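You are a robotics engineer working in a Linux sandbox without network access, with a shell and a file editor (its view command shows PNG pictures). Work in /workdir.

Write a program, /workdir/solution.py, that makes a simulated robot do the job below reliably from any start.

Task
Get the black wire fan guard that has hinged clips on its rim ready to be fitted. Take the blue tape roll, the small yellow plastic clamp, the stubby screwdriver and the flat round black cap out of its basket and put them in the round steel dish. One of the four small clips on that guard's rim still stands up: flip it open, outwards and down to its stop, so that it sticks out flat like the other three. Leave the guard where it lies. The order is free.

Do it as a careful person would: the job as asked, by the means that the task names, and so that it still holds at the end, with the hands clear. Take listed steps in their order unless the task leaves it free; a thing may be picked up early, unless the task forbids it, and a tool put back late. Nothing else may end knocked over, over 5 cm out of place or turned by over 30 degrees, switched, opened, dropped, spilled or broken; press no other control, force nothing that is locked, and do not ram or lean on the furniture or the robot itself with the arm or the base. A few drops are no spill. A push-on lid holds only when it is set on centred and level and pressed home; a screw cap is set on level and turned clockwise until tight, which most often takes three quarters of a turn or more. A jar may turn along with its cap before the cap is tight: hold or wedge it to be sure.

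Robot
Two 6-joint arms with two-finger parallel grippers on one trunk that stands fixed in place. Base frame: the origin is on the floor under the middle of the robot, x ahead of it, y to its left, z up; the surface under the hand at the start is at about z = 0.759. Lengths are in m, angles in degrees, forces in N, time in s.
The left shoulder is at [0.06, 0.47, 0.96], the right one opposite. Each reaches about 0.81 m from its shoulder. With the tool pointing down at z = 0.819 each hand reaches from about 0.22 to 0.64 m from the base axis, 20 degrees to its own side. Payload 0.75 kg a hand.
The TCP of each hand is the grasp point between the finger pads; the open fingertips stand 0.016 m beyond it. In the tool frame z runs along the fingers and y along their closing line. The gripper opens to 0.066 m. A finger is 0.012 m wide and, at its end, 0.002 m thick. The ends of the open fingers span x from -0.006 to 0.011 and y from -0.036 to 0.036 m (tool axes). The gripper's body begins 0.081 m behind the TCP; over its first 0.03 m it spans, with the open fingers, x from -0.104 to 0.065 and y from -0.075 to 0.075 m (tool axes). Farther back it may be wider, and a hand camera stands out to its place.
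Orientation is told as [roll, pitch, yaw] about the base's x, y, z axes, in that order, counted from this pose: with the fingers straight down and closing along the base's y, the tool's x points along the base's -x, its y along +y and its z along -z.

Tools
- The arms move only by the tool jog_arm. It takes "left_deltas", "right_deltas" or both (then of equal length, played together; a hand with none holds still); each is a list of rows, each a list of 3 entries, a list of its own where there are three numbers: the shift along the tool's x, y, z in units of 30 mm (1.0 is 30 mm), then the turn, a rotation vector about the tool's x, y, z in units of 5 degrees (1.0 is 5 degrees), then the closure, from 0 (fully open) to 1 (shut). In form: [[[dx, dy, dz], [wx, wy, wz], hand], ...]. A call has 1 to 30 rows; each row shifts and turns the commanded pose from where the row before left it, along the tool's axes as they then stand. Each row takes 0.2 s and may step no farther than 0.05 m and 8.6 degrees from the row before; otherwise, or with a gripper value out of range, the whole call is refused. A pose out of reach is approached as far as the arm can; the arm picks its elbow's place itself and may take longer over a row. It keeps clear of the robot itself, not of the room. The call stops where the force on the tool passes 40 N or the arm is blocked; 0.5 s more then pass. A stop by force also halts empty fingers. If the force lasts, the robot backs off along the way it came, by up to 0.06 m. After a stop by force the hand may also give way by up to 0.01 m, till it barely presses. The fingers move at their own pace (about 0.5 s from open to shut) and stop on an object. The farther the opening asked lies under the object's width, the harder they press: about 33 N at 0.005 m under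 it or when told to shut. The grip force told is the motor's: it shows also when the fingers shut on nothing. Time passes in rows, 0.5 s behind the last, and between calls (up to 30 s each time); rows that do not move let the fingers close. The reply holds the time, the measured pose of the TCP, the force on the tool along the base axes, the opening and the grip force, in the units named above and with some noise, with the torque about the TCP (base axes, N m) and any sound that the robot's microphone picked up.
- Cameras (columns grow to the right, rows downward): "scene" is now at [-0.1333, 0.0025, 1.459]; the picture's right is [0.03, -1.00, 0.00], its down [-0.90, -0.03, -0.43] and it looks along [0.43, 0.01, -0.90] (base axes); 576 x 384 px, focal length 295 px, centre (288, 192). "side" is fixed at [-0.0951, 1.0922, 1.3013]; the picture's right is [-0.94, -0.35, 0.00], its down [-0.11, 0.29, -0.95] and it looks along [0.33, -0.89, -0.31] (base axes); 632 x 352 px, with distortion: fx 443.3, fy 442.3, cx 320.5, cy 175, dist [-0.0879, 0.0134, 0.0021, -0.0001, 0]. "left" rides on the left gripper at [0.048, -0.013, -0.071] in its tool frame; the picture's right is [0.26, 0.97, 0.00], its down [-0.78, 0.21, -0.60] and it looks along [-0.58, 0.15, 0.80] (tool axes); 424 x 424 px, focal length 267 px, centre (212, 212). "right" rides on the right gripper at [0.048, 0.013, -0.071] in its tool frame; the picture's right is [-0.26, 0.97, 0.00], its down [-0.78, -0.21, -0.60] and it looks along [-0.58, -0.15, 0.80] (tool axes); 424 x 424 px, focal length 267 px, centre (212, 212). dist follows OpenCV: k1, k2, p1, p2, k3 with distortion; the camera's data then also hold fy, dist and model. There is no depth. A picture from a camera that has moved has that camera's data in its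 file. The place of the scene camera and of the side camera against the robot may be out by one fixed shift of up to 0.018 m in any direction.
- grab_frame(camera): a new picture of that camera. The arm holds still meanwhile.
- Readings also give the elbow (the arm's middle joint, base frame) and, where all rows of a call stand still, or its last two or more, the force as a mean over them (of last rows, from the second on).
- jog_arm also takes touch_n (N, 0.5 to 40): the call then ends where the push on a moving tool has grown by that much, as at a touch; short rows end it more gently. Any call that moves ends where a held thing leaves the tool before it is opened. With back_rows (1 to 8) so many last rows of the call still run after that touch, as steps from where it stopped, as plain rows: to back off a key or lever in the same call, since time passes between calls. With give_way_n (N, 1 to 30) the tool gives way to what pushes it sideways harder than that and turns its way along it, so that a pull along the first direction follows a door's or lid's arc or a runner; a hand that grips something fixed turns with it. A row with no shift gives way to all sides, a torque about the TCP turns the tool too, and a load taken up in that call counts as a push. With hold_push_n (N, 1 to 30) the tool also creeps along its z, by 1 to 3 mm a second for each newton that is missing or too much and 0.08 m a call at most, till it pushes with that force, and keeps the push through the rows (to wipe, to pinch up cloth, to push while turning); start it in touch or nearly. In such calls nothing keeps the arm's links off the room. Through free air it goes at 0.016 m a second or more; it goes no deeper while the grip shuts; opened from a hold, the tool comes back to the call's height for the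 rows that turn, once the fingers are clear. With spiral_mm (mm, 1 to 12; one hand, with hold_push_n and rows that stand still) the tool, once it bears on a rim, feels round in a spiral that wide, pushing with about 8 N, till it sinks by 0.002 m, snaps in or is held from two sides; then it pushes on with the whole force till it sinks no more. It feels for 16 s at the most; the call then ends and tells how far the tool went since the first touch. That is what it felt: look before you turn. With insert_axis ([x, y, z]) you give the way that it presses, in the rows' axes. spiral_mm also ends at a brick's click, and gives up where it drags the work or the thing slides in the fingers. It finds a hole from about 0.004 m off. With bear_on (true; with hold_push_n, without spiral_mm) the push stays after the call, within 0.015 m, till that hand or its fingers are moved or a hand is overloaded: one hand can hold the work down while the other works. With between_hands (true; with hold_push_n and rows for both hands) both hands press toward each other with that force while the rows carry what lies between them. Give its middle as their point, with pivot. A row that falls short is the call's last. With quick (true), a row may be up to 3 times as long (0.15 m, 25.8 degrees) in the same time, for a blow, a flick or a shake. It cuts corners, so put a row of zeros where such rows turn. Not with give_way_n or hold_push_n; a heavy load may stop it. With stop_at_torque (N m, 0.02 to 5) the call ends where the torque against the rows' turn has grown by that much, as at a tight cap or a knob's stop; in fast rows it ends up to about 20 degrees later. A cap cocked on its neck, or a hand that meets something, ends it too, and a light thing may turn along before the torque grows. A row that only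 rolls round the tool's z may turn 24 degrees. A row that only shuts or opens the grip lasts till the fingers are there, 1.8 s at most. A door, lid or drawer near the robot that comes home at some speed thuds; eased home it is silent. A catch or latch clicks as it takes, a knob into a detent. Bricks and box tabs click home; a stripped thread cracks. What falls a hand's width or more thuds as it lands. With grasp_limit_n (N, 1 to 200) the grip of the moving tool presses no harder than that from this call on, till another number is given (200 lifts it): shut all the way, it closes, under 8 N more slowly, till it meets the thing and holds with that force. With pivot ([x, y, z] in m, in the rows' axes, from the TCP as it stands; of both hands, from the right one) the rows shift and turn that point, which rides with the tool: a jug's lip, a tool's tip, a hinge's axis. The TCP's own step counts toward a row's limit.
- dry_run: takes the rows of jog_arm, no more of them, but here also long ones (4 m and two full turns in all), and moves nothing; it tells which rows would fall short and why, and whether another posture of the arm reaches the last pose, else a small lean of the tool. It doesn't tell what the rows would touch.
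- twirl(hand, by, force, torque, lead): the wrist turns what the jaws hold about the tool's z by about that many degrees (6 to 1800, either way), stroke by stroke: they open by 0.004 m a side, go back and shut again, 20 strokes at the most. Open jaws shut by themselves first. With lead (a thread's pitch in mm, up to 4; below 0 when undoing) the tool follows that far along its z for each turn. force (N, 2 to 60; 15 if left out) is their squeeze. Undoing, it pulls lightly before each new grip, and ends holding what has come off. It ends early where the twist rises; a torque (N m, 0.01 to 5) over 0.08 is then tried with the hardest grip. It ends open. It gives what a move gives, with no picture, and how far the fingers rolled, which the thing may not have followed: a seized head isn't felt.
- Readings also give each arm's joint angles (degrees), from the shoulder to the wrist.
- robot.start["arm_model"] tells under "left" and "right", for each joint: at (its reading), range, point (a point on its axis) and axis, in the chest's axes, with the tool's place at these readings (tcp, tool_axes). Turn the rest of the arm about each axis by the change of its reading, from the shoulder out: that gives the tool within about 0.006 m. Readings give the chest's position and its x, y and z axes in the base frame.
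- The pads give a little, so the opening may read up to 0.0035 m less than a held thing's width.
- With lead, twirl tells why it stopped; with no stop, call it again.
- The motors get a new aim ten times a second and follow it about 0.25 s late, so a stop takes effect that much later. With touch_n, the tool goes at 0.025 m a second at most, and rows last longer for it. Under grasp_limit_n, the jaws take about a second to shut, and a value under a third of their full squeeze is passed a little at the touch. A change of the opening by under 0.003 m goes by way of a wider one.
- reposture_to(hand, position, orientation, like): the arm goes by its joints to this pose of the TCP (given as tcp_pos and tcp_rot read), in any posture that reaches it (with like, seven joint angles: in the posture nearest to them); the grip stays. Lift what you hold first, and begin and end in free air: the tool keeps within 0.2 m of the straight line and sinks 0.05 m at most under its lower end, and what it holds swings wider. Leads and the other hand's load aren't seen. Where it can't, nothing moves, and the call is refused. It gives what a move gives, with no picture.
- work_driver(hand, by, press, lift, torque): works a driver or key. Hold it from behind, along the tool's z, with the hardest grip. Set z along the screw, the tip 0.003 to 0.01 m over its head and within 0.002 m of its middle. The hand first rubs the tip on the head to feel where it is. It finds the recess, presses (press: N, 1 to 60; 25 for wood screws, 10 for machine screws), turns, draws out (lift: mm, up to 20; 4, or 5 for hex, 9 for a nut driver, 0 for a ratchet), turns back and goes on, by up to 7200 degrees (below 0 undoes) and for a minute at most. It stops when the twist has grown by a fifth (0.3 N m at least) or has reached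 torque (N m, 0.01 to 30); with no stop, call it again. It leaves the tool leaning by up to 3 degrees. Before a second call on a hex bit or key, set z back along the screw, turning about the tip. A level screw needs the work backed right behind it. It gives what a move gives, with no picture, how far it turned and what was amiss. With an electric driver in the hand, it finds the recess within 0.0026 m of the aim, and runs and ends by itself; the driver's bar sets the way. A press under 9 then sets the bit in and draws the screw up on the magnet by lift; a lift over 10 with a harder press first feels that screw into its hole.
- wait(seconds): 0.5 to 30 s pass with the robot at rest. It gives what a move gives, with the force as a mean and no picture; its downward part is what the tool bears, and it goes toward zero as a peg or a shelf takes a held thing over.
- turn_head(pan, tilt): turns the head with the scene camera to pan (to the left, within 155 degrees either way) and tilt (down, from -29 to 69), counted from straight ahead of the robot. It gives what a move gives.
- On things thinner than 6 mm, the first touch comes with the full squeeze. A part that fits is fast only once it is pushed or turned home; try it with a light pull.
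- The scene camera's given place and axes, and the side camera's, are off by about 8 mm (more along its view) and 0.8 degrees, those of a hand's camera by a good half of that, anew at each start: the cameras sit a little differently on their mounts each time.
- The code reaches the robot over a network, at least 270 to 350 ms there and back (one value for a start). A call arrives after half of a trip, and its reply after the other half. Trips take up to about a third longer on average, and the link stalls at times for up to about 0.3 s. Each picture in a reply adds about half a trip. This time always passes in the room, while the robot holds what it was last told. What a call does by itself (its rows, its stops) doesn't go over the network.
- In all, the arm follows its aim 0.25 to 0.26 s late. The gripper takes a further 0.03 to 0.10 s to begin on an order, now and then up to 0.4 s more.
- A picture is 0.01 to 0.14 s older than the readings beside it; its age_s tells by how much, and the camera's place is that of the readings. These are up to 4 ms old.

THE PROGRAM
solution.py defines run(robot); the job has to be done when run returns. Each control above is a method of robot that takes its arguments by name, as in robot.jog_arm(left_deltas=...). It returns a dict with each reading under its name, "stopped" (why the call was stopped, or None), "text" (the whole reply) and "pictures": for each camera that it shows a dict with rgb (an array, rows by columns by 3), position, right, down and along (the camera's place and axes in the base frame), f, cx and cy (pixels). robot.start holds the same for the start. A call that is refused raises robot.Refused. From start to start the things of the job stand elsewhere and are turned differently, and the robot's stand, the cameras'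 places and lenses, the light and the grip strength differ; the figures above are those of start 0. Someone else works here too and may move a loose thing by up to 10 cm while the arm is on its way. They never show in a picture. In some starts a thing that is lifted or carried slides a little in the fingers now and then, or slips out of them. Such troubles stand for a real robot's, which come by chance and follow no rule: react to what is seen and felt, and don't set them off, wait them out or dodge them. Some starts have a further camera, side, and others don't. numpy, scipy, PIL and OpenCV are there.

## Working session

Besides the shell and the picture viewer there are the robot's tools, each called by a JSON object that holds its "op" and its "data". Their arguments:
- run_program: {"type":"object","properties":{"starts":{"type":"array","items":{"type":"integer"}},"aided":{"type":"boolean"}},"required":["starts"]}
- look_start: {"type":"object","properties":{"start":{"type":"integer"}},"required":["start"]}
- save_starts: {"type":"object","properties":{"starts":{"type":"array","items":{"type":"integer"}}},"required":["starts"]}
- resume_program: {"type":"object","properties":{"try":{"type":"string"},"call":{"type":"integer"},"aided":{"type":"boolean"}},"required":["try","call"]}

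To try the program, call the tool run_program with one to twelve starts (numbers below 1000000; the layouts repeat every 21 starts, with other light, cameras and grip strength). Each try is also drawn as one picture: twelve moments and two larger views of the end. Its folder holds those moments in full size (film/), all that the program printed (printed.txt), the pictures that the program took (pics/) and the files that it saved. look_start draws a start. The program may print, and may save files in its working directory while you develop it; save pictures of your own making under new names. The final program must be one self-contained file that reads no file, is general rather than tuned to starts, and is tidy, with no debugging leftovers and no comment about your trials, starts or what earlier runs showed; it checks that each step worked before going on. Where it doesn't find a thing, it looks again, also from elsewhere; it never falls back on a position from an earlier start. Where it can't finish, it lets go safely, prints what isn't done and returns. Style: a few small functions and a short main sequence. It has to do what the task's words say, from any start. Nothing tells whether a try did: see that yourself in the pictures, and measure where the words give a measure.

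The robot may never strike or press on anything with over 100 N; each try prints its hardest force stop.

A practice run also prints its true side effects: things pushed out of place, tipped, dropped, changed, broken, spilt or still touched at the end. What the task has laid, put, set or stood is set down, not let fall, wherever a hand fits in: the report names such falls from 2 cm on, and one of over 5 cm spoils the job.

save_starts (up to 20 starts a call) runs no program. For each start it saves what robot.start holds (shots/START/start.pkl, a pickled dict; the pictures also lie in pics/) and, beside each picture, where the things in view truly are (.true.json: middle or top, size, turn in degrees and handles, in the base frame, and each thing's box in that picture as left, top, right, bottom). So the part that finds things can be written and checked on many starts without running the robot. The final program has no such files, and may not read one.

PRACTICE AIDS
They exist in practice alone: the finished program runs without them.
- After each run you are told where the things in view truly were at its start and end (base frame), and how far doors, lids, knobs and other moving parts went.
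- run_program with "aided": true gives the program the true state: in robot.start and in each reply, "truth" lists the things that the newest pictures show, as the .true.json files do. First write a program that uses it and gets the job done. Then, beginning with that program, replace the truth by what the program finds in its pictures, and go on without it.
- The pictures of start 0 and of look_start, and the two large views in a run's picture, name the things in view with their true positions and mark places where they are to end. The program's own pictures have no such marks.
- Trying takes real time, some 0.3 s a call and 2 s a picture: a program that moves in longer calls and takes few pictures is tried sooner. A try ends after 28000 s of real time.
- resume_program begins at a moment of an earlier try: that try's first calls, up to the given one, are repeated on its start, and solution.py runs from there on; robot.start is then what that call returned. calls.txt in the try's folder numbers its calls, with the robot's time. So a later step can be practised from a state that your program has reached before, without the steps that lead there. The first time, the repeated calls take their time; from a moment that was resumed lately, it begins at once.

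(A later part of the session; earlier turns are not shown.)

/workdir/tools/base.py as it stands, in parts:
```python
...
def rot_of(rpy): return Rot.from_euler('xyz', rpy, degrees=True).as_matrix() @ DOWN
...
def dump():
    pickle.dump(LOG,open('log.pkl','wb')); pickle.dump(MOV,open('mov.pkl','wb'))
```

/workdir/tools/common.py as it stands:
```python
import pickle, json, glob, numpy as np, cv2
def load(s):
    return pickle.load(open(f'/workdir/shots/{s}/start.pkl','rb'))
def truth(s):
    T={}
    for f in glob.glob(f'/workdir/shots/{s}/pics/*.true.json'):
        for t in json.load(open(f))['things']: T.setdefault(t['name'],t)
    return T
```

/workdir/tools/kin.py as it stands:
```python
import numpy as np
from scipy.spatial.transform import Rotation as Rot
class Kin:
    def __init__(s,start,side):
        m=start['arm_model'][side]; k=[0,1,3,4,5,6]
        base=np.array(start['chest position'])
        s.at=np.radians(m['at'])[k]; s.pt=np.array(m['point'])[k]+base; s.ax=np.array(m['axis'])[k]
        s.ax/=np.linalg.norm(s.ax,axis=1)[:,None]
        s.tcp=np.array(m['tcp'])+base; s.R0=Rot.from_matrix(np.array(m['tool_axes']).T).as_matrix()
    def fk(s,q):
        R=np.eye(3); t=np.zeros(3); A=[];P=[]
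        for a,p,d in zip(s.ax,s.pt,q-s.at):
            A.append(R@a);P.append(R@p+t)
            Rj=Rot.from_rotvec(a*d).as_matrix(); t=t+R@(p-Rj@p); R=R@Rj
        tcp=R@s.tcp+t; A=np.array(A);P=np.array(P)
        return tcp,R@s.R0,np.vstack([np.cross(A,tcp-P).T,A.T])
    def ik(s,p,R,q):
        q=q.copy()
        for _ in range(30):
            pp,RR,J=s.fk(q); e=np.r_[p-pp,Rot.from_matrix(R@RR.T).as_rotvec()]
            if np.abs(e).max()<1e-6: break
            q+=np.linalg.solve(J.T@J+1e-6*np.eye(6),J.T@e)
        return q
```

```bash
cd /workdir; cat > tools/gfit.py <<'E'
import numpy as np, cv2
from scipy.spatial.transform import Rotation as Rot
from scipy.optimize import least_squares
from scipy import ndimage as ndi
class Cam:
    def __init__(s,c):
        s.rgb=c['rgb']; s.p=np.array(c['position'],float); s.R=Rot.from_matrix(np.array([c['right'],c['down'],c['along']]).T).as_matrix()
        s.f=c['f']; s.c=np.array([c['cx'],c['cy']])-0.5
        s.g=np.log(s.rgb.astype(np.float32).mean(2)+10)
        s.lin=s.rgb.astype(np.float32).mean(2)
    def proj(s,P,p=None,R=None):
        d=(P-(s.p if p is None else p))@(s.R if R is None else R)
        return s.c+s.f*d[...,:2]/np.maximum(d[...,2:],1e-3)
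    def samp(s,im,uv,fill=np.nan):
        uv=uv.astype(np.float32)
        return cv2.remap(im,uv[...,0],uv[...,1],cv2.INTER_LINEAR,borderMode=cv2.BORDER_CONSTANT,borderValue=(fill,)*3)
    def ortho(s,im,c,z,half,res,fill=np.nan):
        a=np.arange(-half,half+1e-9,res); X,Y=np.meshgrid(c[0]+a,c[1]+a,indexing='ij')
        return s.samp(im,s.proj(np.stack([X,Y,z+0*X],-1)),fill)
    def hit(s,uv,z):
        d=np.c_[(np.atleast_2d(uv)-s.c)/s.f,np.ones(len(np.atleast_2d(uv)))]@s.R.T
        return s.p+d*((z-s.p[2])/d[:,2])[:,None]
def ring(c,r,z,n=120):
    a=np.arange(n)*2*np.pi/n
    return np.c_[c[0]+r*np.cos(a),c[1]+r*np.sin(a),z+0*a]
def search(cam,c,r,z,w,kind,rng,n=120,span=0.004):
    """returns model pts, observed uv, normals, strength"""
    P=ring(c,r,z,n); uv=cam.proj(P)
    t=np.roll(uv,-1,0)-np.roll(uv,1,0); t/=np.linalg.norm(t,axis=1)[:,None]+1e-9
    nrm=np.c_[t[:,1],-t[:,0]]; nrm*=np.sign(((cam.proj(ring(c,r+1e-3,z,n))-uv)*nrm).sum(1))[:,None]
    sc=cam.f/np.maximum((P-cam.p)@cam.R[:,2],0.03)
    st=w/6; m=int(rng/st)+10
    o=np.arange(-m,m+1)*st; tt=np.linspace(-span/2,span/2,7)
    U=uv[:,None,None]+sc[:,None,None,None]*(o[None,:,None,None]*nrm[:,None,None]+tt[None,None,:,None]*t[:,None,None])
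    V=cam.samp(cam.g,U.reshape(n,-1,2)).reshape(n,len(o),7).mean(2)
    sh=lambda k: np.roll(V,-k,1)
    if kind=='ridge': S=np.minimum(sh(-6)+sh(-5),sh(6)+sh(5))/2-(sh(-2)+sh(-1)+V+sh(1)+sh(2))/5
    else:
        L=cam.samp(cam.lin,U.reshape(n,-1,2)).reshape(n,len(o),7).mean(2)
        S=kind*(np.roll(L,-1,1)+np.roll(L,-2,1)-np.roll(L,1,1)-np.roll(L,2,1))/200
    S[:,:8]=0;S[:,-8:]=0; S=np.nan_to_num(S); k=S.argmax(1); i=np.arange(n); s0=S[i,k]
    # centroid of the peak
    W=np.clip(S-0.6*s0[:,None],0,None)*(np.abs(np.arange(len(o))-k[:,None])<=4)
    off=(W*o).sum(1)/(W.sum(1)+1e-9)
    ok=s0>0.3
    return P[ok],(uv+nrm*(off*sc)[:,None])[ok],nrm[ok],s0[ok]
GEO=[(0.13,0.802,0.0045,'ridge'),(0.085,0.767,0.002,'ridge'),(0.02,0.762,0.003,-1),(0.039,0.762,0.003,1)]
def coarse(cam,c):
    res=0.002; O=cam.ortho(cam.g,c,0.802,0.19,res,5.0)
    B=cv2.morphologyEx(O,cv2.MORPH_BLACKHAT,np.ones((7,7),np.uint8)); B=cv2.morphologyEx(B,cv2.MORPH_OPEN,np.ones((2,2),np.uint8))
    a=np.arange(-70,71)*res; K=np.exp(-((np.hypot(*np.meshgrid(a,a))-0.13)/0.003)**2).astype(np.float32)
    S=cv2.matchTemplate(B,K,cv2.TM_CCORR); i,j=np.unravel_index(S.argmax(),S.shape)
    return np.array([i-25,j-25])*res
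def refine(cam,c,geo,rng,p0,R0,wp=1/0.008,wr=1/0.07,extra=None):
    obs=[search(cam,c,r,z,w,k,rng,n=int(40+r*900)) for r,z,w,k in geo]
    P,uv,nr,_=[np.concatenate(x) for x in zip(*obs)]
    def res(x):
        R=Rot.from_rotvec(x[3:]).as_matrix()@R0
        e=((cam.proj(P,p0+x[:3],R)-uv)*nr).sum(1)
        out=[e,x[:3]*wp*0.3,x[3:]*wr*0.3]
        if extra is not None: out.append(3*(cam.proj(extra[0],p0+x[:3],R)-extra[1]).ravel())
        return np.concatenate(out)
    x0=np.r_[cam.p-p0,Rot.from_matrix(cam.R@R0.T).as_rotvec()]
    sol=least_squares(res,x0,loss='cauchy',f_scale=max(0.6,rng*200),x_scale=[1e-3]*3+[5e-3]*3)
    cam.p=p0+sol.x[:3]; cam.R=Rot.from_rotvec(sol.x[3:]).as_matrix()@R0
    return obs,sol.fun[:len(P)]
def fit(cam,c,geo=GEO):
    p0,R0=cam.p.copy(),cam.R.copy()
    d=coarse(cam,c)
    a=np.r_[c[:2]+d,0.802]-cam.p; b=np.r_[c[:2],0.802]-cam.p
    ax=np.cross(a,b)/np.linalg.norm(a)/np.linalg.norm(b); cam.R=Rot.from_rotvec(ax).as_matrix()@cam.R
    for rng,g in ((0.012,geo[:1]),(0.006,geo[:1]),(0.006,geo[:3]),(0.003,geo),(0.002,geo)):
        obs,e=refine(cam,c,g,rng,p0,R0)
    return obs,e,p0,R0
E
cat > /tmp/a.py <<'E'
import sys; sys.path.insert(0,'tools')
from gfit import *
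import pickle
np.set_printoptions(precision=2,suppress=True,linewidth=160,sign=' ')
L=pickle.load(open('runs/004_start0/log.pkl','rb')); c=np.array([.36,.23])
geo=list(GEO)
for it in range(3):
    cams=[];OB=[]
    for r in L[:26]:
        cam=Cam(r['pictures']['left']); obs,e,p0,R0=fit(cam,c,geo); cams.append(cam); OB.append(obs)
        if it==2: print((cam.p-p0)*1e3,np.degrees(Rot.from_matrix(cam.R@R0.T).as_rotvec()),[len(o[0]) for o in obs],np.median(np.abs(e)).round(2))
    def res(x):
        out=[]
        for k,(cam,obs) in enumerate(zip(cams,OB)):
            y=x[6+6*k:12+6*k]; R=Rot.from_rotvec(y[3:]).as_matrix()@cam.R
            for j,(P,uv,nr,_) in enumerate(obs):
                P=P.copy()
                if j: P[:,:2]=c+(P[:,:2]-c)*(1+x[2*j-2]/geo[j][0]); P[:,2]+=x[2*j-1]
                out.append(((cam.proj(P,cam.p+y[:3],R)-uv)*nr).sum(1))
            out.append(y*5)
        return np.concatenate(out)
    s=least_squares(res,np.zeros(6+6*26),loss='cauchy',f_scale=0.6,x_scale=1e-3,max_nfev=12)
    for j in (1,2,3): geo[j]=(geo[j][0]+s.x[2*j-2],geo[j][1]+s.x[2*j-1])+geo[j][2:]
    print([(round(g[0],4),round(g[1],4)) for g in geo],np.median(np.abs(s.fun)))
ims=[]
for cam,obs in list(zip(cams,OB))[:8]:
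    im=cam.rgb[...,::-1].copy()
    for r,z,_,_ in geo:
        for u,v in cam.proj(ring(c,r,z,60)): cv2.circle(im,(int(round(u)),int(round(v))),1,(0,0,255),-1)
    ims.append(im)
cv2.imwrite('/tmp/m.png',np.vstack([np.hstack(ims[:4]),np.hstack(ims[4:])]))
E
time python3 /tmp/a.py
```

```text
[(0.13, 0.802), (np.float64(0.0916), np.float64(0.7583)), (np.float64(0.0224), np.float64(0.7622)), (np.float64(0.0432), np.float64(0.7642))] 0.1734316560999302
[(0.13, 0.802), (np.float64(0.0858), np.float64(0.7675)), (np.float64(0.0233), np.float64(0.7613)), (np.float64(0.044), np.float64(0.7645))] 0.14059852933205585
[ -3.26 -11.62  -3.28] [  2.25   2.45  15.96] [50, 6, 40, 43] 0.18
[ 1.32  4.64 -0.24] [ 2.39  2.37  2.36] [72, 6, 38, 43] 0.18
[ 2.27  3.26 -1.11] [ 2.74  2.52 -0.3 ] [68, 0, 49, 39] 0.2
[ 2.78  6.98  2.8 ] [ 2.71  2.11 -0.67] [89, 5, 47, 42] 0.15
[ 2.77 -0.35  0.37] [ 2.7   2.9  -0.28] [60, 5, 45, 41] 0.16
[-1.88  9.58 -6.53] [ 1.58  1.11  0.84] [65, 0, 25, 29] 0.38
[ 3.21  4.07  3.11] [ 2.46  2.57  0.83] [71, 6, 45, 39] 0.15
[ 0.35  1.18 -0.79] [ 2.39  3.21 -3.6 ] [83, 1, 49, 46] 0.16
[ 2.81  3.38 -1.36] [ 2.55  2.42  2.16] [78, 0, 39, 25] 0.17
[ 1.99  4.38  0.93] [ 2.56  2.35  1.19] [109, 6, 40, 43] 0.19
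[ 9.11  0.85 -7.63] [ 5.65  4.49 -4.26] [12, 0, 46, 43] 0.18
[ 1.57  5.89 -0.98] [ 1.52  2.9   1.34] [117, 0, 38, 35] 0.17
[ 6.83  4.28  4.46] [ 3.01  2.43 -0.35] [96, 4, 44, 40] 0.24
[ 5.04  4.9   3.43] [ 2.73  2.34  0.4 ] [91, 5, 43, 42] 0.18
[ 2.61  7.06  0.89] [ 2.24  2.3   1.66] [114, 3, 42, 39] 0.12
[ 2.1   6.27 -0.52] [ 1.64  2.84  1.76] [116, 2, 38, 37] 0.13
[ 2.49  1.81  0.64] [ 2.36  2.77  2.16] [92, 0, 45, 30] 0.13
[ 4.93  7.91 -1.21] [ 1.91  2.64 -0.31] [49, 6, 41, 44] 0.18
[ 0.47 10.63 -1.39] [ 2.75  2.31 -5.89] [94, 5, 47, 37] 0.21
[ 6.89  7.59  3.24] [ 2.62  2.5  -3.01] [93, 5, 45, 41] 0.11
[ 3.78  3.37  1.2 ] [ 2.4   2.95  0.88] [78, 0, 47, 35] 0.14
[ 2.76  5.79  1.52] [ 2.44  2.37  0.77] [61, 7, 44, 41] 0.18
[ 3.3   6.44  3.29] [ 2.69  1.92  1.53] [68, 6, 44, 29] 0.19
[ 6.75  7.31  1.36] [ 2.56  2.07 -1.48] [72, 5, 43, 48] 0.2
[ 2.63  3.64 -0.98] [ 2.65  2.31  2.15] [100, 5, 41, 38] 0.17
[ 3.21  7.5   2.62] [ 2.76  1.85 -0.67] [71, 6, 46, 41] 0.12
[(0.13, 0.802), (np.float64(0.0854), np.float64(0.7682)), (np.float64(0.0234), np.float64(0.7606)), (np.float64(0.0447), np.float64(0.7694))] 0.1976151765034575
real	0m28.741s
user	0m35.683s
sys	0m0.338s
```

View /tmp/m.png

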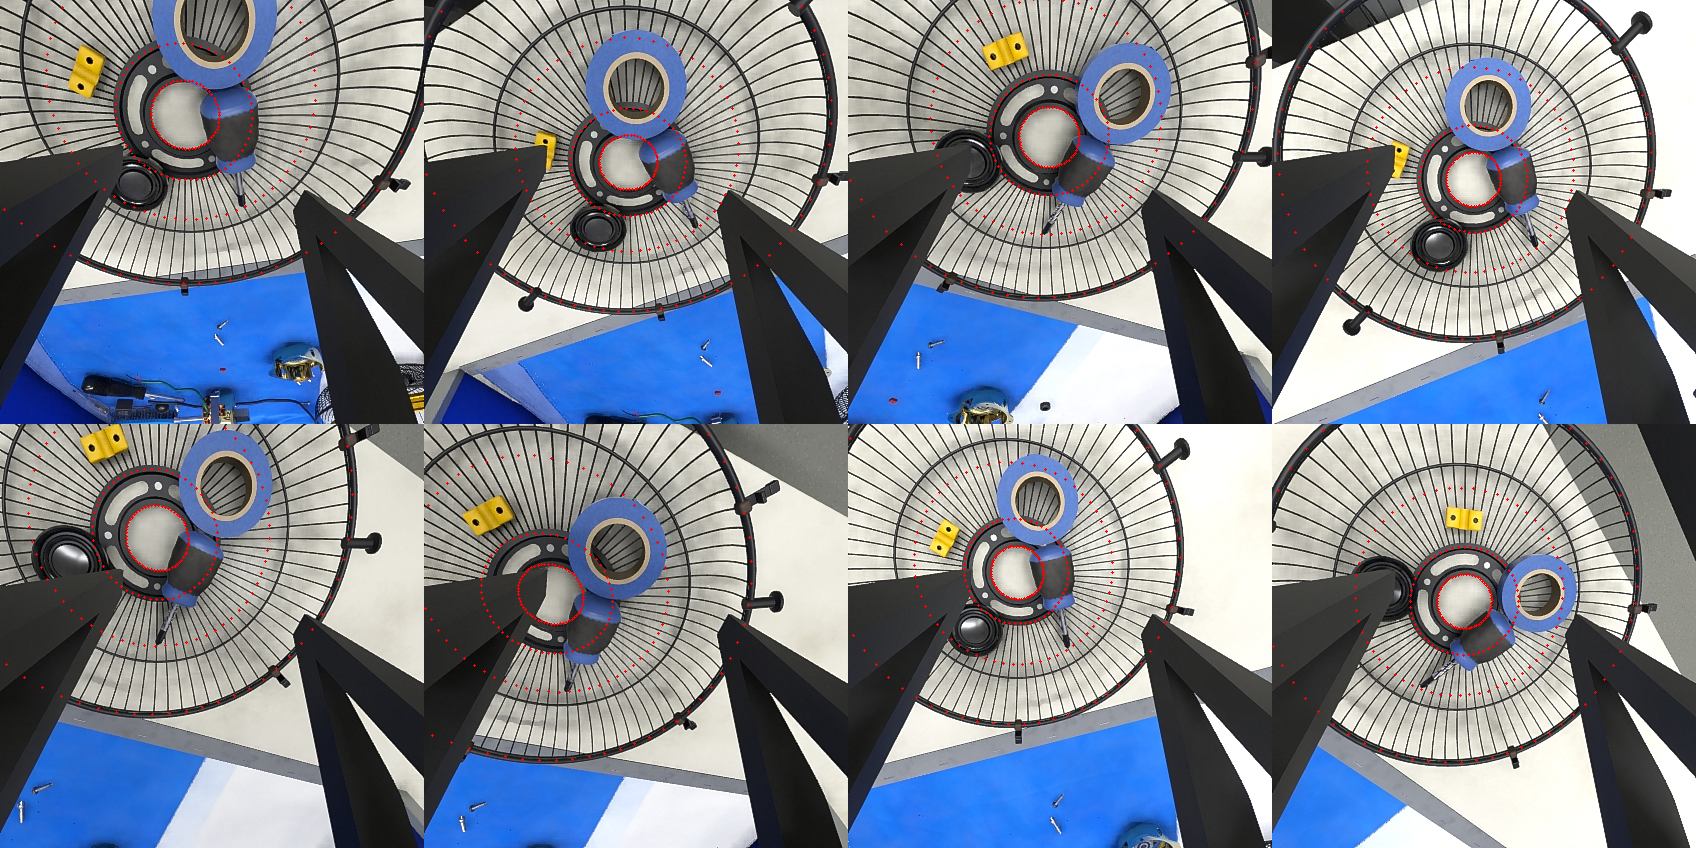

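```bash
cd /workdir; sed -i "s/^GEO=.*/GEO=[(0.13,0.802,0.0045,'ridge'),(0.099,0.767,0.002,'ridge'),(0.0233,0.7613,0.003,-1),(0.044,0.7645,0.003,1)]/" tools/gfit.py; export OMP_NUM_THREADS=1; time python3 /tmp/a.py | cut -c1-200 | sed -n '1,12p;$p'
```

```text
[(0.13, 0.802), (np.float64(0.1001), np.float64(0.7684)), (np.float64(0.0233), np.float64(0.7606)), (np.float64(0.0446), np.float64(0.7697))] 0.11491295165287918
[(0.13, 0.802), (np.float64(0.1001), np.float64(0.7683)), (np.float64(0.0233), np.float64(0.7605)), (np.float64(0.0451), np.float64(0.7703))] 0.10496881344697338
[-0.66  1.31 -1.66] [ 2.2   2.29  5.1 ] [53, 83, 41, 48] 0.15
[ 1.42  5.86 -0.4 ] [ 2.39  2.26  1.53] [72, 111, 39, 47] 0.11
[ 0.74  3.15 -1.46] [ 2.89  2.28 -0.98] [67, 91, 49, 45] 0.18
[ 1.8   6.05  2.66] [ 2.6   1.97  0.99] [92, 109, 48, 47] 0.11
[ 3.54  2.55  0.48] [ 2.07  3.02 -1.23] [60, 82, 46, 47] 0.12
[ 2.16  3.39 -0.62] [ 2.32  2.58  1.26] [66, 91, 22, 33] 0.11
[ 2.85  5.47  2.85] [ 2.2   2.45  0.46] [71, 115, 46, 45] 0.08
[ 2.8  -1.26 -1.21] [ 2.62  3.05  0.52] [85, 110, 49, 48] 0.16
[ 2.45  3.26 -1.65] [ 2.64  2.34  2.09] [78, 109, 40, 32] 0.08
[ 1.35  3.51  0.93] [ 2.55  2.34  1.72] [107, 111, 41, 51] 0.1
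[(0.13, 0.802), (np.float64(0.1001), np.float64(0.7684)), (np.float64(0.0233), np.float64(0.7609)), (np.float64(0.0478), np.float64(0.7643))] 0.0857549774857187
real	0m32.200s
user	0m31.786s
sys	0m0.378s
```

```bash
cd /workdir; sed -i "s/^GEO=.*/GEO=[(0.13,0.802,0.0045,'ridge'),(0.1001,0.7684,0.002,'ridge'),(0.0233,0.7609,0.003,-1)]/" tools/gfit.py; export OMP_NUM_THREADS=1
cat > /tmp/a.py <<'E'
import sys; sys.path.insert(0,'tools')
from gfit import *
import pickle
np.set_printoptions(precision=2,suppress=True,linewidth=160,sign=' ')
def yawfix(cam,c):
    # tape hole (tan core ring) + clamp
    O=cam.ortho(cam.rgb.astype(np.float32),c,0.783,0.11,0.0005,0)
    b=((O[...,2]-O[...,0])/(O.sum(2)+30)>0.13).astype(np.float32)
    a=np.arange(-70,71)*0.0005; r=np.hypot(*np.meshgrid(a,a)); 
    K=(((r>0.02)&(r<0.031))*1.0-(r<0.019)*1.0-((r>0.031)&(r<0.034))*0.3).astype(np.float32)
    S=cv2.matchTemplate(b,K,cv2.TM_CCORR); i,j=np.unravel_index(S.argmax(),S.shape)
    p=np.array([i-150,j-150])*0.0005
    return np.arctan2(0.03,-0.05)-np.arctan2(p[1],p[0])
for s,side,c in ((0,'left',[.36,.23]),(1,'left',[.41,.18]),(6,'right',[.36,-.07])):
    L=pickle.load(open(f'runs/004_start{s}/log.pkl','rb')); c=np.array(c); out=[];ref=None; Os=[]
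    for r in L[:54]:
        cam=Cam(r['pictures'][side]); obs,e,p0,R0=fit(cam,c)
        def turn(a):
            Z=Rot.from_rotvec([0,0,a]).as_matrix(); c3=np.r_[c,0]; cam.p=c3+Z@(cam.p-c3); cam.R=Z@cam.R
        turn(yawfix(cam,c))
        # wires: phase of the angular pattern
        a=np.arange(1440)*2*np.pi/1440; rr=np.linspace(0.084,0.096,12)
        P=np.stack([c[0]+rr[:,None]*np.cos(a),c[1]+rr[:,None]*np.sin(a),0.7672+0*a*rr[:,None]],-1)
        V=cam.samp(cam.g,cam.proj(P)).mean(0); V=np.nan_to_num(V-ndi.median_filter(np.nan_to_num(V),21,mode='wrap'))
        Fq=np.fft.rfft(V); k=40+np.abs(Fq[40:120]).argmax()
        if ref is None: ref=(k,Fq[k]); print('wires',k,np.angle(Fq[k]))
        d=np.angle(Fq[ref[0]]/ref[1])/ref[0]; turn(d)
        out.append((cam.p,cam.R,p0,R0,r['state'],r['cmd'],[len(o[0]) for o in obs],np.degrees(d)))
        Os.append(cam.ortho(cam.rgb.astype(np.float32),c,0.764,0.16,0.0003))
    pickle.dump(out,open(f'/tmp/true{s}.pkl','wb'))
    for o in out[:12]+out[26:54:2]: print((o[0]-o[2])*1e3,np.degrees(Rot.from_matrix(o[1]@o[3].T).as_rotvec()),o[6],round(o[7],1))
    if s==0: cv2.imwrite('/tmp/m.png',np.nan_to_num(np.nanmedian(np.array(Os[:26]),0))[::-1,::-1,::-1])
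E
python3 /tmp/a.py 2>&1 | grep -v Warn
```

```text
[ WARN:0@21.506] global loadsave.cpp:1063 imwrite_ Unsupported depth image for selected encoder is fallbacked to CV_8U.
wires 72 2.8644776
[ 1.5   4.73 -0.96] [ 2.31  2.4   1.73] [52, 82, 40] -0.0
[ 1.5   5.67 -0.27] [ 2.37  2.31  1.72] [72, 111, 38] 0.3
[ 3.15  2.03 -0.9 ] [ 2.63  2.55  1.55] [67, 90, 47] 0.2
[ 2.5   5.11  2.85] [ 2.69  2.13  1.54] [92, 109, 47] -0.0
[ 3.62  1.54  0.65] [ 2.14  3.17  1.22] [60, 81, 45] 0.1
[ 2.5   3.63 -0.44] [ 2.23  2.67  1.33] [67, 91, 22] 0.0
[ 3.2   4.43  3.01] [ 2.33  2.6   1.48] [72, 115, 45] 0.1
[ 4.    0.11 -0.74] [ 2.31  3.27  0.7 ] [84, 110, 49] 0.0
[ 2.53  4.02 -1.76] [ 2.65  2.3   1.72] [78, 109, 39] 0.0
[ 1.7   4.07  0.93] [ 2.52  2.36  1.49] [105, 110, 41] 0.0
[ 1.98  2.99 -1.83] [ 2.72  2.11  1.81] [52, 86, 45] 0.4
[ 1.4   6.05 -1.02] [ 1.5   2.97  1.57] [121, 117, 39] -0.9
[ 1.8   4.26  1.02] [ 2.62  2.23  1.41] [86, 105, 45] 0.3
[ 1.91  4.33  0.98] [ 2.62  2.25  1.43] [81, 106, 44] 0.0
[ 1.88  4.09  0.9 ] [ 2.63  2.25  1.47] [80, 105, 44] 0.2
[ 1.74  3.88  0.97] [ 2.68  2.24  1.42] [83, 105, 42] 0.0
[ 1.7   4.09  0.82] [ 2.62  2.24  1.41] [84, 104, 43] 0.3
[ 1.88  4.36  0.94] [ 2.59  2.24  1.42] [86, 107, 45] 0.0
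[ 1.88  4.11  0.78] [ 2.69  2.19  1.46] [92, 108, 46] 0.1
[ 2.02  4.5   0.68] [ 2.7   2.17  1.47] [100, 110, 49] 0.1
[ 1.96  4.31  0.85] [ 2.63  2.19  1.43] [90, 107, 46] 0.1
[ 1.86  4.1   0.74] [ 2.59  2.28  1.39] [86, 108, 43] 0.3
[ 1.8   4.23  0.64] [ 2.6   2.24  1.4 ] [89, 108, 43] -0.0
[ 1.82  4.4   0.63] [ 2.68  2.23  1.37] [95, 106, 40] 0.1
[ 2.1   4.01  0.76] [ 2.69  2.25  1.38] [94, 107, 44] -0.0
[ 2.    4.11  1.12] [ 2.59  2.29  1.42] [86, 112, 44] -0.1
wires 71 3.006559
[-1.48  0.46 -0.42] [ 0.22 -0.48 -1.51] [48, 79, 40] -0.0
[-0.41  1.4  -0.34] [ 0.   -0.34 -1.71] [63, 93, 40] -0.3
[-3.12 -0.23 -0.57] [-0.02 -0.37 -1.08] [68, 91, 48] 0.4
[-1.14  1.5  -0.28] [-0.33 -0.14 -1.34] [89, 110, 46] -0.1
[-2.02  0.04 -0.59] [-0.13 -0.08 -1.01] [59, 81, 46] 0.5
[-2.88  1.23 -0.39] [-0.25 -0.28 -1.69] [65, 105, 40] -0.4
[ 0.1   2.6   0.12] [-0.49  0.08 -2.  ] [72, 109, 45] -0.8
[-2.12 -1.57  0.04] [-0.18 -0.37  0.05] [96, 107, 49] 2.1
[-1.85  1.31 -0.15] [-0.   -0.23 -1.63] [83, 113, 39] -0.6
[-0.95  1.69  0.21] [-0.08 -0.19 -1.62] [119, 115, 38] -0.3
[-3.21 -0.14 -0.65] [ 0.07 -0.45 -1.21] [49, 86, 48] 0.3
[ 4.39 -1.33  0.29] [ 0.13 -0.44 -2.68] [96, 116, 38] -2.1
[-2.15  1.14 -0.26] [-0.23 -0.28 -1.41] [90, 107, 43] -0.1
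[-1.91  1.22 -0.35] [-0.22 -0.29 -1.44] [89, 106, 42] -0.1
[-2.4   1.1  -0.57] [-0.2  -0.34 -1.41] [85, 106, 43] -0.4
[-2.28  0.9  -0.4 ] [-0.2  -0.32 -1.4 ] [85, 105, 41] -0.3
[-2.15  1.26 -0.47] [-0.21 -0.29 -1.44] [88, 106, 43] -0.2
[-2.07  1.21 -0.3 ] [-0.25 -0.28 -1.39] [93, 107, 44] -0.0
[-2.04  1.05 -0.32] [-0.24 -0.31 -1.37] [95, 109, 48] -0.0
[-2.19  1.2  -0.39] [-0.25 -0.33 -1.41] [93, 111, 45] -0.2
[-1.9   1.32 -0.27] [-0.24 -0.28 -1.36] [94, 109, 45] 0.1
[-2.15  1.26 -0.24] [-0.22 -0.29 -1.41] [88, 107, 41] -0.1
[-2.    1.46 -0.31] [-0.24 -0.26 -1.44] [95, 105, 41] -0.2
[-2.03  0.87 -0.3 ] [-0.2  -0.26 -1.36] [104, 104, 40] -0.3
[-1.97  0.94 -0.33] [-0.22 -0.28 -1.34] [100, 105, 41] 0.0
[-1.9   1.33 -0.34] [-0.23 -0.26 -1.44] [96, 109, 41] -0.1
wires 71 -2.479919
[-3.92  2.49 -0.23] [ 2.82  0.88 -3.77] [56, 82, 46] -0.0
[-3.11  0.85  0.8 ] [ 2.66  1.21 -3.33] [70, 113, 46] 1.3
[-1.47  3.36  2.05] [ 2.4   0.61 -4.3 ] [67, 88, 43] -1.1
[-3.77  1.27  0.63] [ 2.18  0.83 -4.  ] [90, 106, 45] -0.9
[ 0.04  1.3   2.9 ] [ 2.33  0.84 -4.67] [69, 118, 43] -1.2
[-1.07  4.    3.19] [ 2.39  0.81 -4.56] [87, 101, 35] -1.0
[-1.93  1.32  1.08] [ 2.04  0.99 -4.32] [89, 116, 45] -1.6
[ 0.44  3.32  4.34] [ 1.71  0.65 -5.44] [63, 98, 45] -1.9
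[-2.    3.83  2.66] [ 2.68  1.21 -4.14] [115, 106, 38] -0.9
[-3.14  2.09  2.04] [ 2.47  1.29 -3.75] [114, 118, 42] -0.8
[-3.03  3.11  1.4 ] [ 2.68  0.59 -4.03] [55, 85, 43] -1.0
[-0.61 -0.98 -0.69] [ 2.2   1.36 -2.23] [88, 110, 48] 0.2
[-3.51  2.78  2.  ] [ 2.29  0.84 -4.23] [93, 105, 42] -1.1
[-3.09  2.92  2.17] [ 2.29  0.88 -4.28] [92, 105, 41] -0.9
[-3.22  2.79  2.01] [ 2.31  0.89 -4.3 ] [84, 105, 41] -1.0
[-3.27  2.83  1.9 ] [ 2.29  0.83 -4.26] [87, 104, 41] -0.9
[-3.43  2.37  2.  ] [ 2.3   0.83 -4.23] [89, 103, 41] -1.0
[-3.48  2.74  1.89] [ 2.33  0.81 -4.18] [96, 105, 42] -1.0
[-3.52  2.66  1.86] [ 2.29  0.77 -4.22] [86, 104, 42] -0.8
[-3.62  2.51  0.99] [ 2.32  0.73 -4.12] [89, 104, 43] -0.8
[-3.5   2.77  1.41] [ 2.34  0.89 -4.1 ] [97, 108, 42] -0.9
[-3.13  2.38  1.75] [ 2.39  0.98 -4.12] [96, 109, 41] -1.2
[-3.32  2.63  1.49] [ 2.36  0.93 -4.12] [99, 106, 41] -0.8
[-3.22  2.94  1.89] [ 2.32  0.92 -4.21] [106, 102, 41] -0.8
[-3.35  2.76  1.69] [ 2.31  0.95 -4.15] [104, 104, 41] -0.9
[-3.37  2.65  1.61] [ 2.37  0.94 -4.08] [100, 108, 41] -1.1
```

View /tmp/m.png

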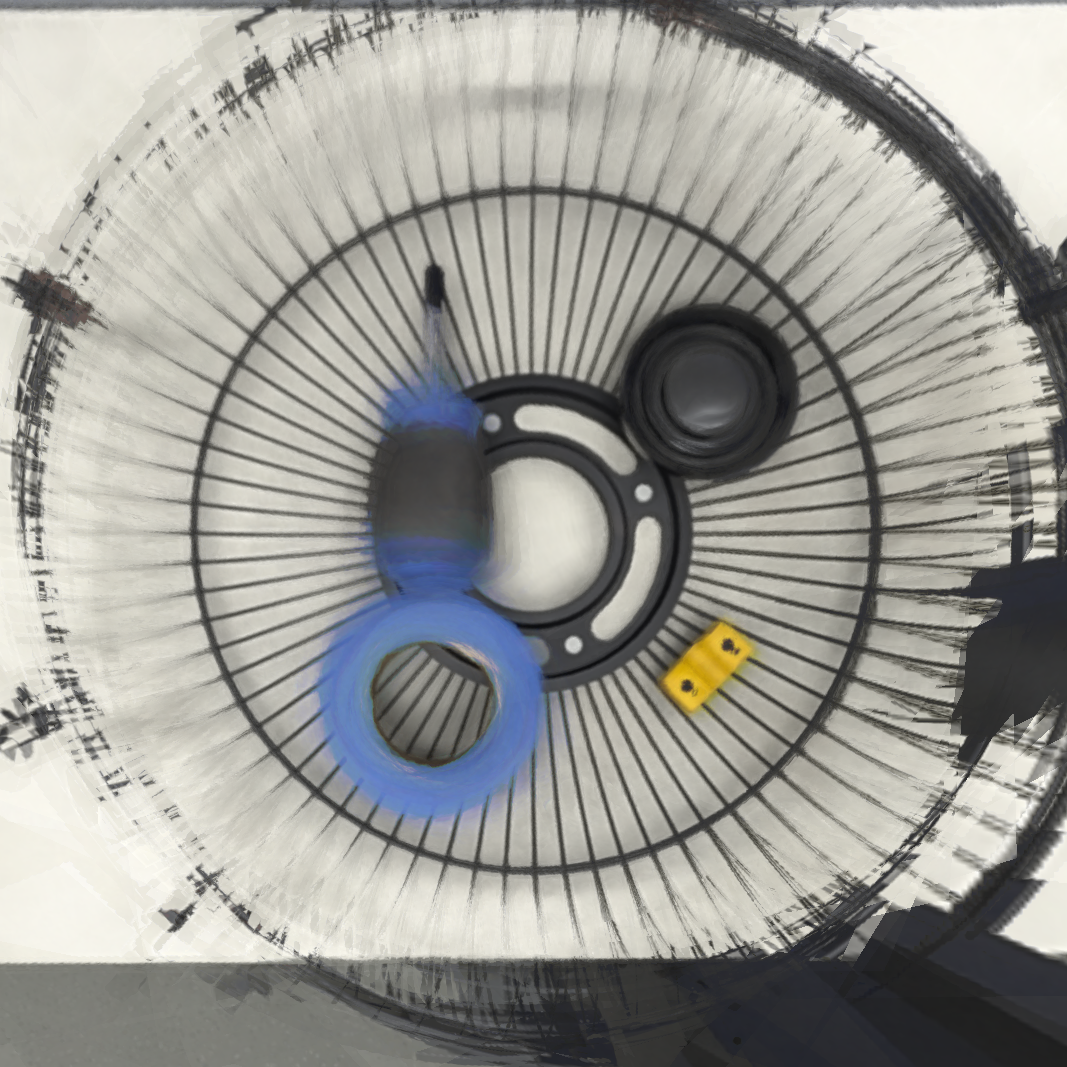

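```bash
cd /workdir; export OMP_NUM_THREADS=1; sed -i 's/k=40+np.abs(Fq\[40:120\]).argmax()/k=72/; /for o in out\[:12\]/d; /if s==0: cv2/d' /tmp/a.py; python3 /tmp/a.py
cat > /tmp/b.py <<'E'
import sys; sys.path.insert(0,'tools')
from kin import *; from base import rot_of
from scipy.optimize import least_squares
import pickle
np.set_printoptions(precision=2,suppress=True,linewidth=160,sign=' ')
for s,side in ((0,'left'),(1,'left'),(6,'right')):
    st=pickle.load(open(f'runs/004_start{s}/start.pkl','rb')); K=Kin(st,side)
    D=pickle.load(open(f'/tmp/true{s}.pkl','rb'))[:28]
    S=[]
    for p,R,p0,R0,r,cmd,n,_ in D:
        tp=np.array(r[side+'_tcp_pos']);tR=rot_of(r[side+'_tcp_rot'])
        q=K.ik(tp,tR,np.radians(r[side+'_joint angles'])[[0,1,3,4,5,6]])
        S.append((q,tR.T@(p0-tp),tR.T@R0,p,R))
    print('mount',np.mean([a[1] for a in S],0)*1e3,np.std([a[1] for a in S],0)*1e3)
    def res(x):
        out=[]
        for q,mp,mR,p,R in S:
            tp,tR,_=K.fk(q+x[:6])
            pp=tp+tR@(mp+x[6:9])+x[12:15]; RR=tR@Rot.from_rotvec(x[9:12]).as_matrix()@mR
            out.append(np.r_[(pp-p)*1e3,np.degrees(Rot.from_matrix(RR@R.T).as_rotvec())*4])
        return np.r_[np.ravel(out),x[:6]/0.05*.3,x[6:9]/0.003*.3,x[9:12]/0.005*.3,x[12:15]/0.003*.3]
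    sol=least_squares(res,np.zeros(15),loss='soft_l1')
    x=sol.x; E=sol.fun[:6*len(S)].reshape(-1,6)
    print(s,'joint',np.degrees(x[:6]),'mount',x[6:9]*1e3,np.degrees(x[9:12]),'base',x[12:]*1e3,'rms',E[:,:3].std(0),E[:,3:].std(0)/4)
    q=S[-1][0]; a=K.fk(q);b=K.fk(q+x[:6]); print('  tcp err',(b[0]+x[12:]-a[0])*1e3)
E
python3 /tmp/b.py
```

```text
wires 72 2.8644776
wires 72 -2.9670644
wires 72 -2.0365658
mount [ 48.35 -12.19 -71.86] [ 0.44  0.26  0.14]
0 joint [-0.28 -0.15  0.53 -0.09  3.14  1.44] mount [ 2.59 -0.84  1.93] [-0.12 -0.16 -0.01] base [11.   -1.91 -0.03] rms [ 0.43  0.45  0.3 ] [ 0.09  0.09  0.05]
  tcp err [ 1.79  8.35  1.2 ]
mount [ 48.48 -12.32 -71.71] [ 0.4   0.35  0.19]
1 joint [ 0.19  0.11 -0.07 -0.22 -0.36 -1.28] mount [ 1.25  1.36  0.38] [-0.03  0.07 -0.01] base [-1.26 -0.35  0.96] rms [ 0.44  0.52  0.25] [ 0.09  0.09  0.07]
  tcp err [-0.64 -1.76  0.12]
mount [ 48.45  12.54 -71.28] [ 0.22  0.39  0.72]
6 joint [-1.13 -0.38  0.45  2.14 -1.13  2.19] mount [ 2.08 -0.77  0.39] [-0.67 -0.18  0.03] base [-5.72  2.68 -0.13] rms [ 0.41  0.65  1.05] [ 0.17  0.14  0.16]
  tcp err [-2.3   3.71  1.22]
```

```bash
cd /workdir; export OMP_NUM_THREADS=1; cat > /tmp/a.py <<'E'
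import sys; sys.path.insert(0,'tools')
from common import *; from base import rot_of; from gfit import *
np.set_printoptions(precision=3,suppress=True,linewidth=160,sign=' ')
for side in ('left','right'):
    M=[];Rs=[];fs=[]
    for s in range(40):
        d=load(s); c=Cam(d['pictures'][side]); R=rot_of(d[side+'_tcp_rot']); p=np.array(d[side+'_tcp_pos'])
        M.append(R.T@(c.p-p)); Rs.append(R.T@c.R); fs.append((c.f,*c.c,*c.rgb.shape[:2]))
    print(side,np.mean(M,0)*1e3,np.std(M,0)*1e3); print(np.mean(Rs,0).T.round(4).tolist(),np.std(Rs,0).max()); print(np.min(fs,0),np.max(fs,0))
print([load(s)['pictures']['scene']['f'] for s in range(20)], {load(s)['pictures']['scene']['rgb'].shape for s in range(40)})
print(np.array([load(s)['pictures']['scene']['position'] for s in range(8)]))
rows=[]
for s in range(16):
    im=load(s)['pictures']['left']['rgb'][...,::-1]; im=(255*(im/255.)**0.6).astype(np.uint8)
    a=np.hstack([im[125:205,80:150],im[170:250,270:340]]); rows.append(cv2.resize(a,None,fx=3,fy=3,interpolation=cv2.INTER_CUBIC))
cv2.imwrite('/tmp/m.png',np.vstack([np.hstack(rows[i:i+4]) for i in range(0,16,4)]))
E
python3 /tmp/a.py
```

```text
left [ 48.031 -12.438 -71.763] [ 0.768  0.482  0.88 ]
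[[0.2558, 0.9667, -0.0], [-0.7757, 0.2052, -0.5968], [-0.577, 0.1527, 0.8024]] 0.0011572825371237879
[ 266.6  211.5  211.5  424.   424. ] [ 266.6  211.5  211.5  424.   424. ]
right [ 48.153  12.624 -71.003] [ 0.378  0.321  0.369]
[[-0.2561, 0.9666, -0.0001], [-0.7757, -0.2056, -0.5967], [-0.5768, -0.1528, 0.8025]] 0.001122813252277181
[ 266.6  211.5  211.5  424.   424. ] [ 266.6  211.5  211.5  424.   424. ]
[295.4, 229.3, 263.6, 219.9, 249.9, 298.8, 297.6, 261.0, 241.4, 238.2, 277.1, 255.6, 275.3, 273.5, 229.3, 261.9, 273.7, 220.4, 276.7, 268.3] {(384, 576, 3)}
[[-0.133  0.003  1.459]
 [-0.114 -0.017  1.479]
 [-0.111 -0.001  1.482]
 [-0.133  0.     1.459]
 [-0.11   0.001  1.482]
 [-0.124 -0.     1.466]
 [-0.127 -0.036  1.472]
 [-0.108  0.003  1.485]]
```

View /tmp/m.png

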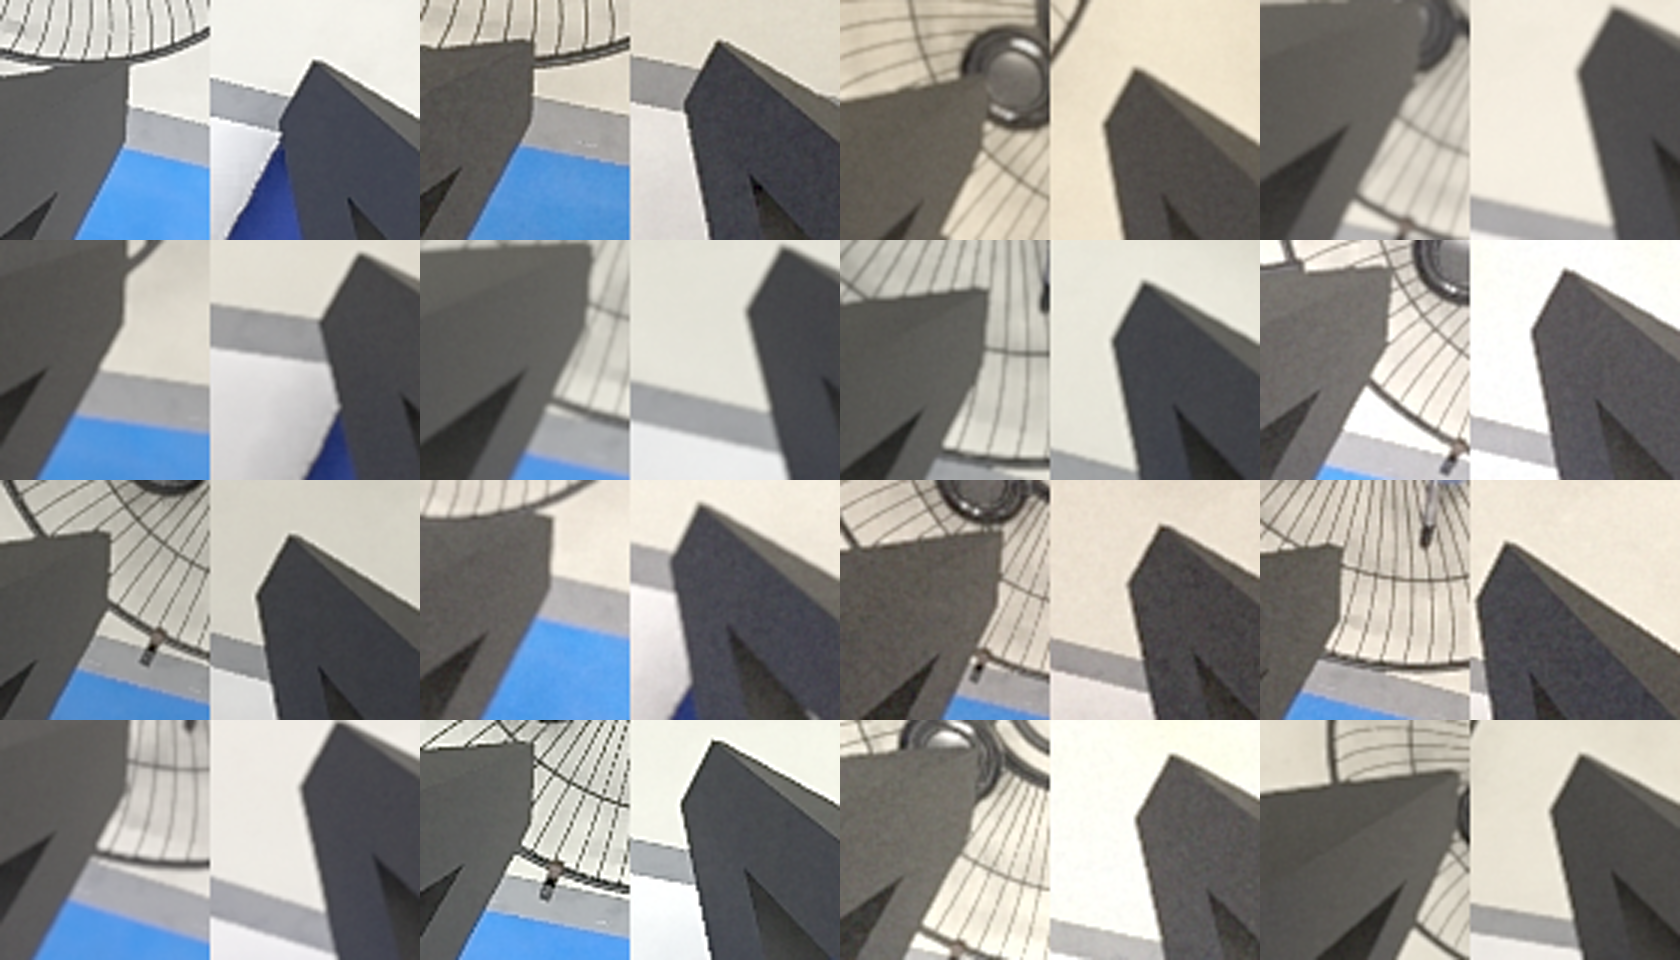

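```bash
cd /workdir; export OMP_NUM_THREADS=1; cat > /tmp/a.py <<'E'
import sys; sys.path.insert(0,'tools')
from common import *; from base import rot_of; from gfit import *
from scipy.optimize import minimize
np.set_printoptions(precision=2,suppress=True,linewidth=160,sign=' ')
def mount(side):
    g=1 if side=='left' else -1
    return np.array([0.0481,-0.0125*g,-0.0712]),Rot.from_matrix(np.array([[0.256*g,0.9667,0],[-0.7757,0.2054*g,-0.5968],[-0.5769,0.1527*g,0.8024]]).T).as_matrix()
def pts(g,mp,mR,d):
    xa,xb,zt,b,c,a=g; O=[];I=[]
    for s in (1,-1):
        poly=np.array([[xa+b,s*(0.0345+c),zt-0.02],[xa,s*0.0345,zt],[xa,s*0.033,zt],[xb,s*0.033,zt],[xb-a,s*0.033,zt-0.02]])
        q=(poly[None]-mp-d[:,None])@mR; uv=211.5+266.6*q[...,:2]/q[...,2:]
        for i in (0,2,3):
            t=np.linspace(0.1,0.9,8)[:,None]; P=uv[:,i,None]*(1-t)+uv[:,i+1,None]*t
            e=uv[:,i+1]-uv[:,i]; n=np.c_[e[:,1],-e[:,0]]/np.linalg.norm(e,axis=1)[:,None]*-s
            O.append(P+1.5*n[:,None]);I.append(P-1.5*n[:,None])
    return np.concatenate(O,1),np.concatenate(I,1)
def score(im,g,m,d):
    O,I=pts(g,*m,d); f=lambda U: ndi.map_coordinates(im,[U[...,1],U[...,0]],order=1)
    return (f(O)-f(I)).mean(1)
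g=np.array([0.005,-0.005,0.016,0.005,0.008,0.003])
D=[]
for s in range(40):
    d=load(s)
    for side in ('left','right'):
        im=np.sqrt(cv2.GaussianBlur(d['pictures'][side]['rgb'].astype(np.float32).mean(2),(0,0),1.0)); D.append([im,mount(side),np.zeros(3)])
grid=lambda n,st: np.stack(np.meshgrid(*[np.arange(-n,n+1)*st]*3),-1).reshape(-1,3)
for it in range(3):
    for e in D:
        d=np.zeros(3)
        for n,st in ((8,0.0012),(4,0.0004),(4,0.00015)):
            G=d+grid(n,st); sc=score(e[0],g,e[1],G); d=G[sc.argmax()]
        e[2]=d
    M=np.array([e[2] for e in D]); print(np.median(M,0)*1e3,M.std(0)*1e3,np.abs(M).max(0)*1e3)
    sh=np.median(M,0); sh[1]=0
    for e in D: e[2]=e[2]-sh
    g[:2]-=sh[0]; g[2]-=sh[2]
    r=minimize(lambda x:-sum(score(e[0],x*1e-3,e[1],e[2][None])[0] for e in D),g*1e3,method='Powell',options=dict(maxfev=250,xtol=1e-2)); g=r.x*1e-3; print(g*1e3,r.fun/80)
print(np.array([D[i][2] for i in (0,2,13)])*1e3)
# finger outline in a whole picture
L=pickle.load(open('runs/004_start0/log.pkl','rb'))
ims=[]
for r in L[-5:]:
    im=r['pictures']['left']['rgb'][...,::-1]; ims.append((255*(im/255.)**0.6).astype(np.uint8))
cv2.imwrite('/tmp/m.png',np.hstack(ims[:4]))
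E
time python3 /tmp/a.py
```

```text
[-2.4   0.07  0.82] [ 3.44  2.66  4.2 ] [ 9.75  6.4   9.6 ]
[ 7.67 -2.02 15.32  4.43  7.8   3.71] -4.967409
[ 0.07  0.07  0.08] [ 3.47  2.67  4.31] [  9.05   6.4   11.8 ]
[ 7.59 -2.08 15.24  4.43  7.79  3.73] -5.000944
[ 0.    0.07  0.05] [ 3.46  2.66  4.31] [  9.05   6.4   11.8 ]
[ 7.59 -2.07 15.18  4.43  7.79  3.75] -5.0034537
[[ 1.35 -0.95  2.3 ]
 [ 0.25  1.2   0.25]
 [ 0.15 -0.25  2.05]]
real	0m27.041s
user	0m25.144s
sys	0m1.702s
```

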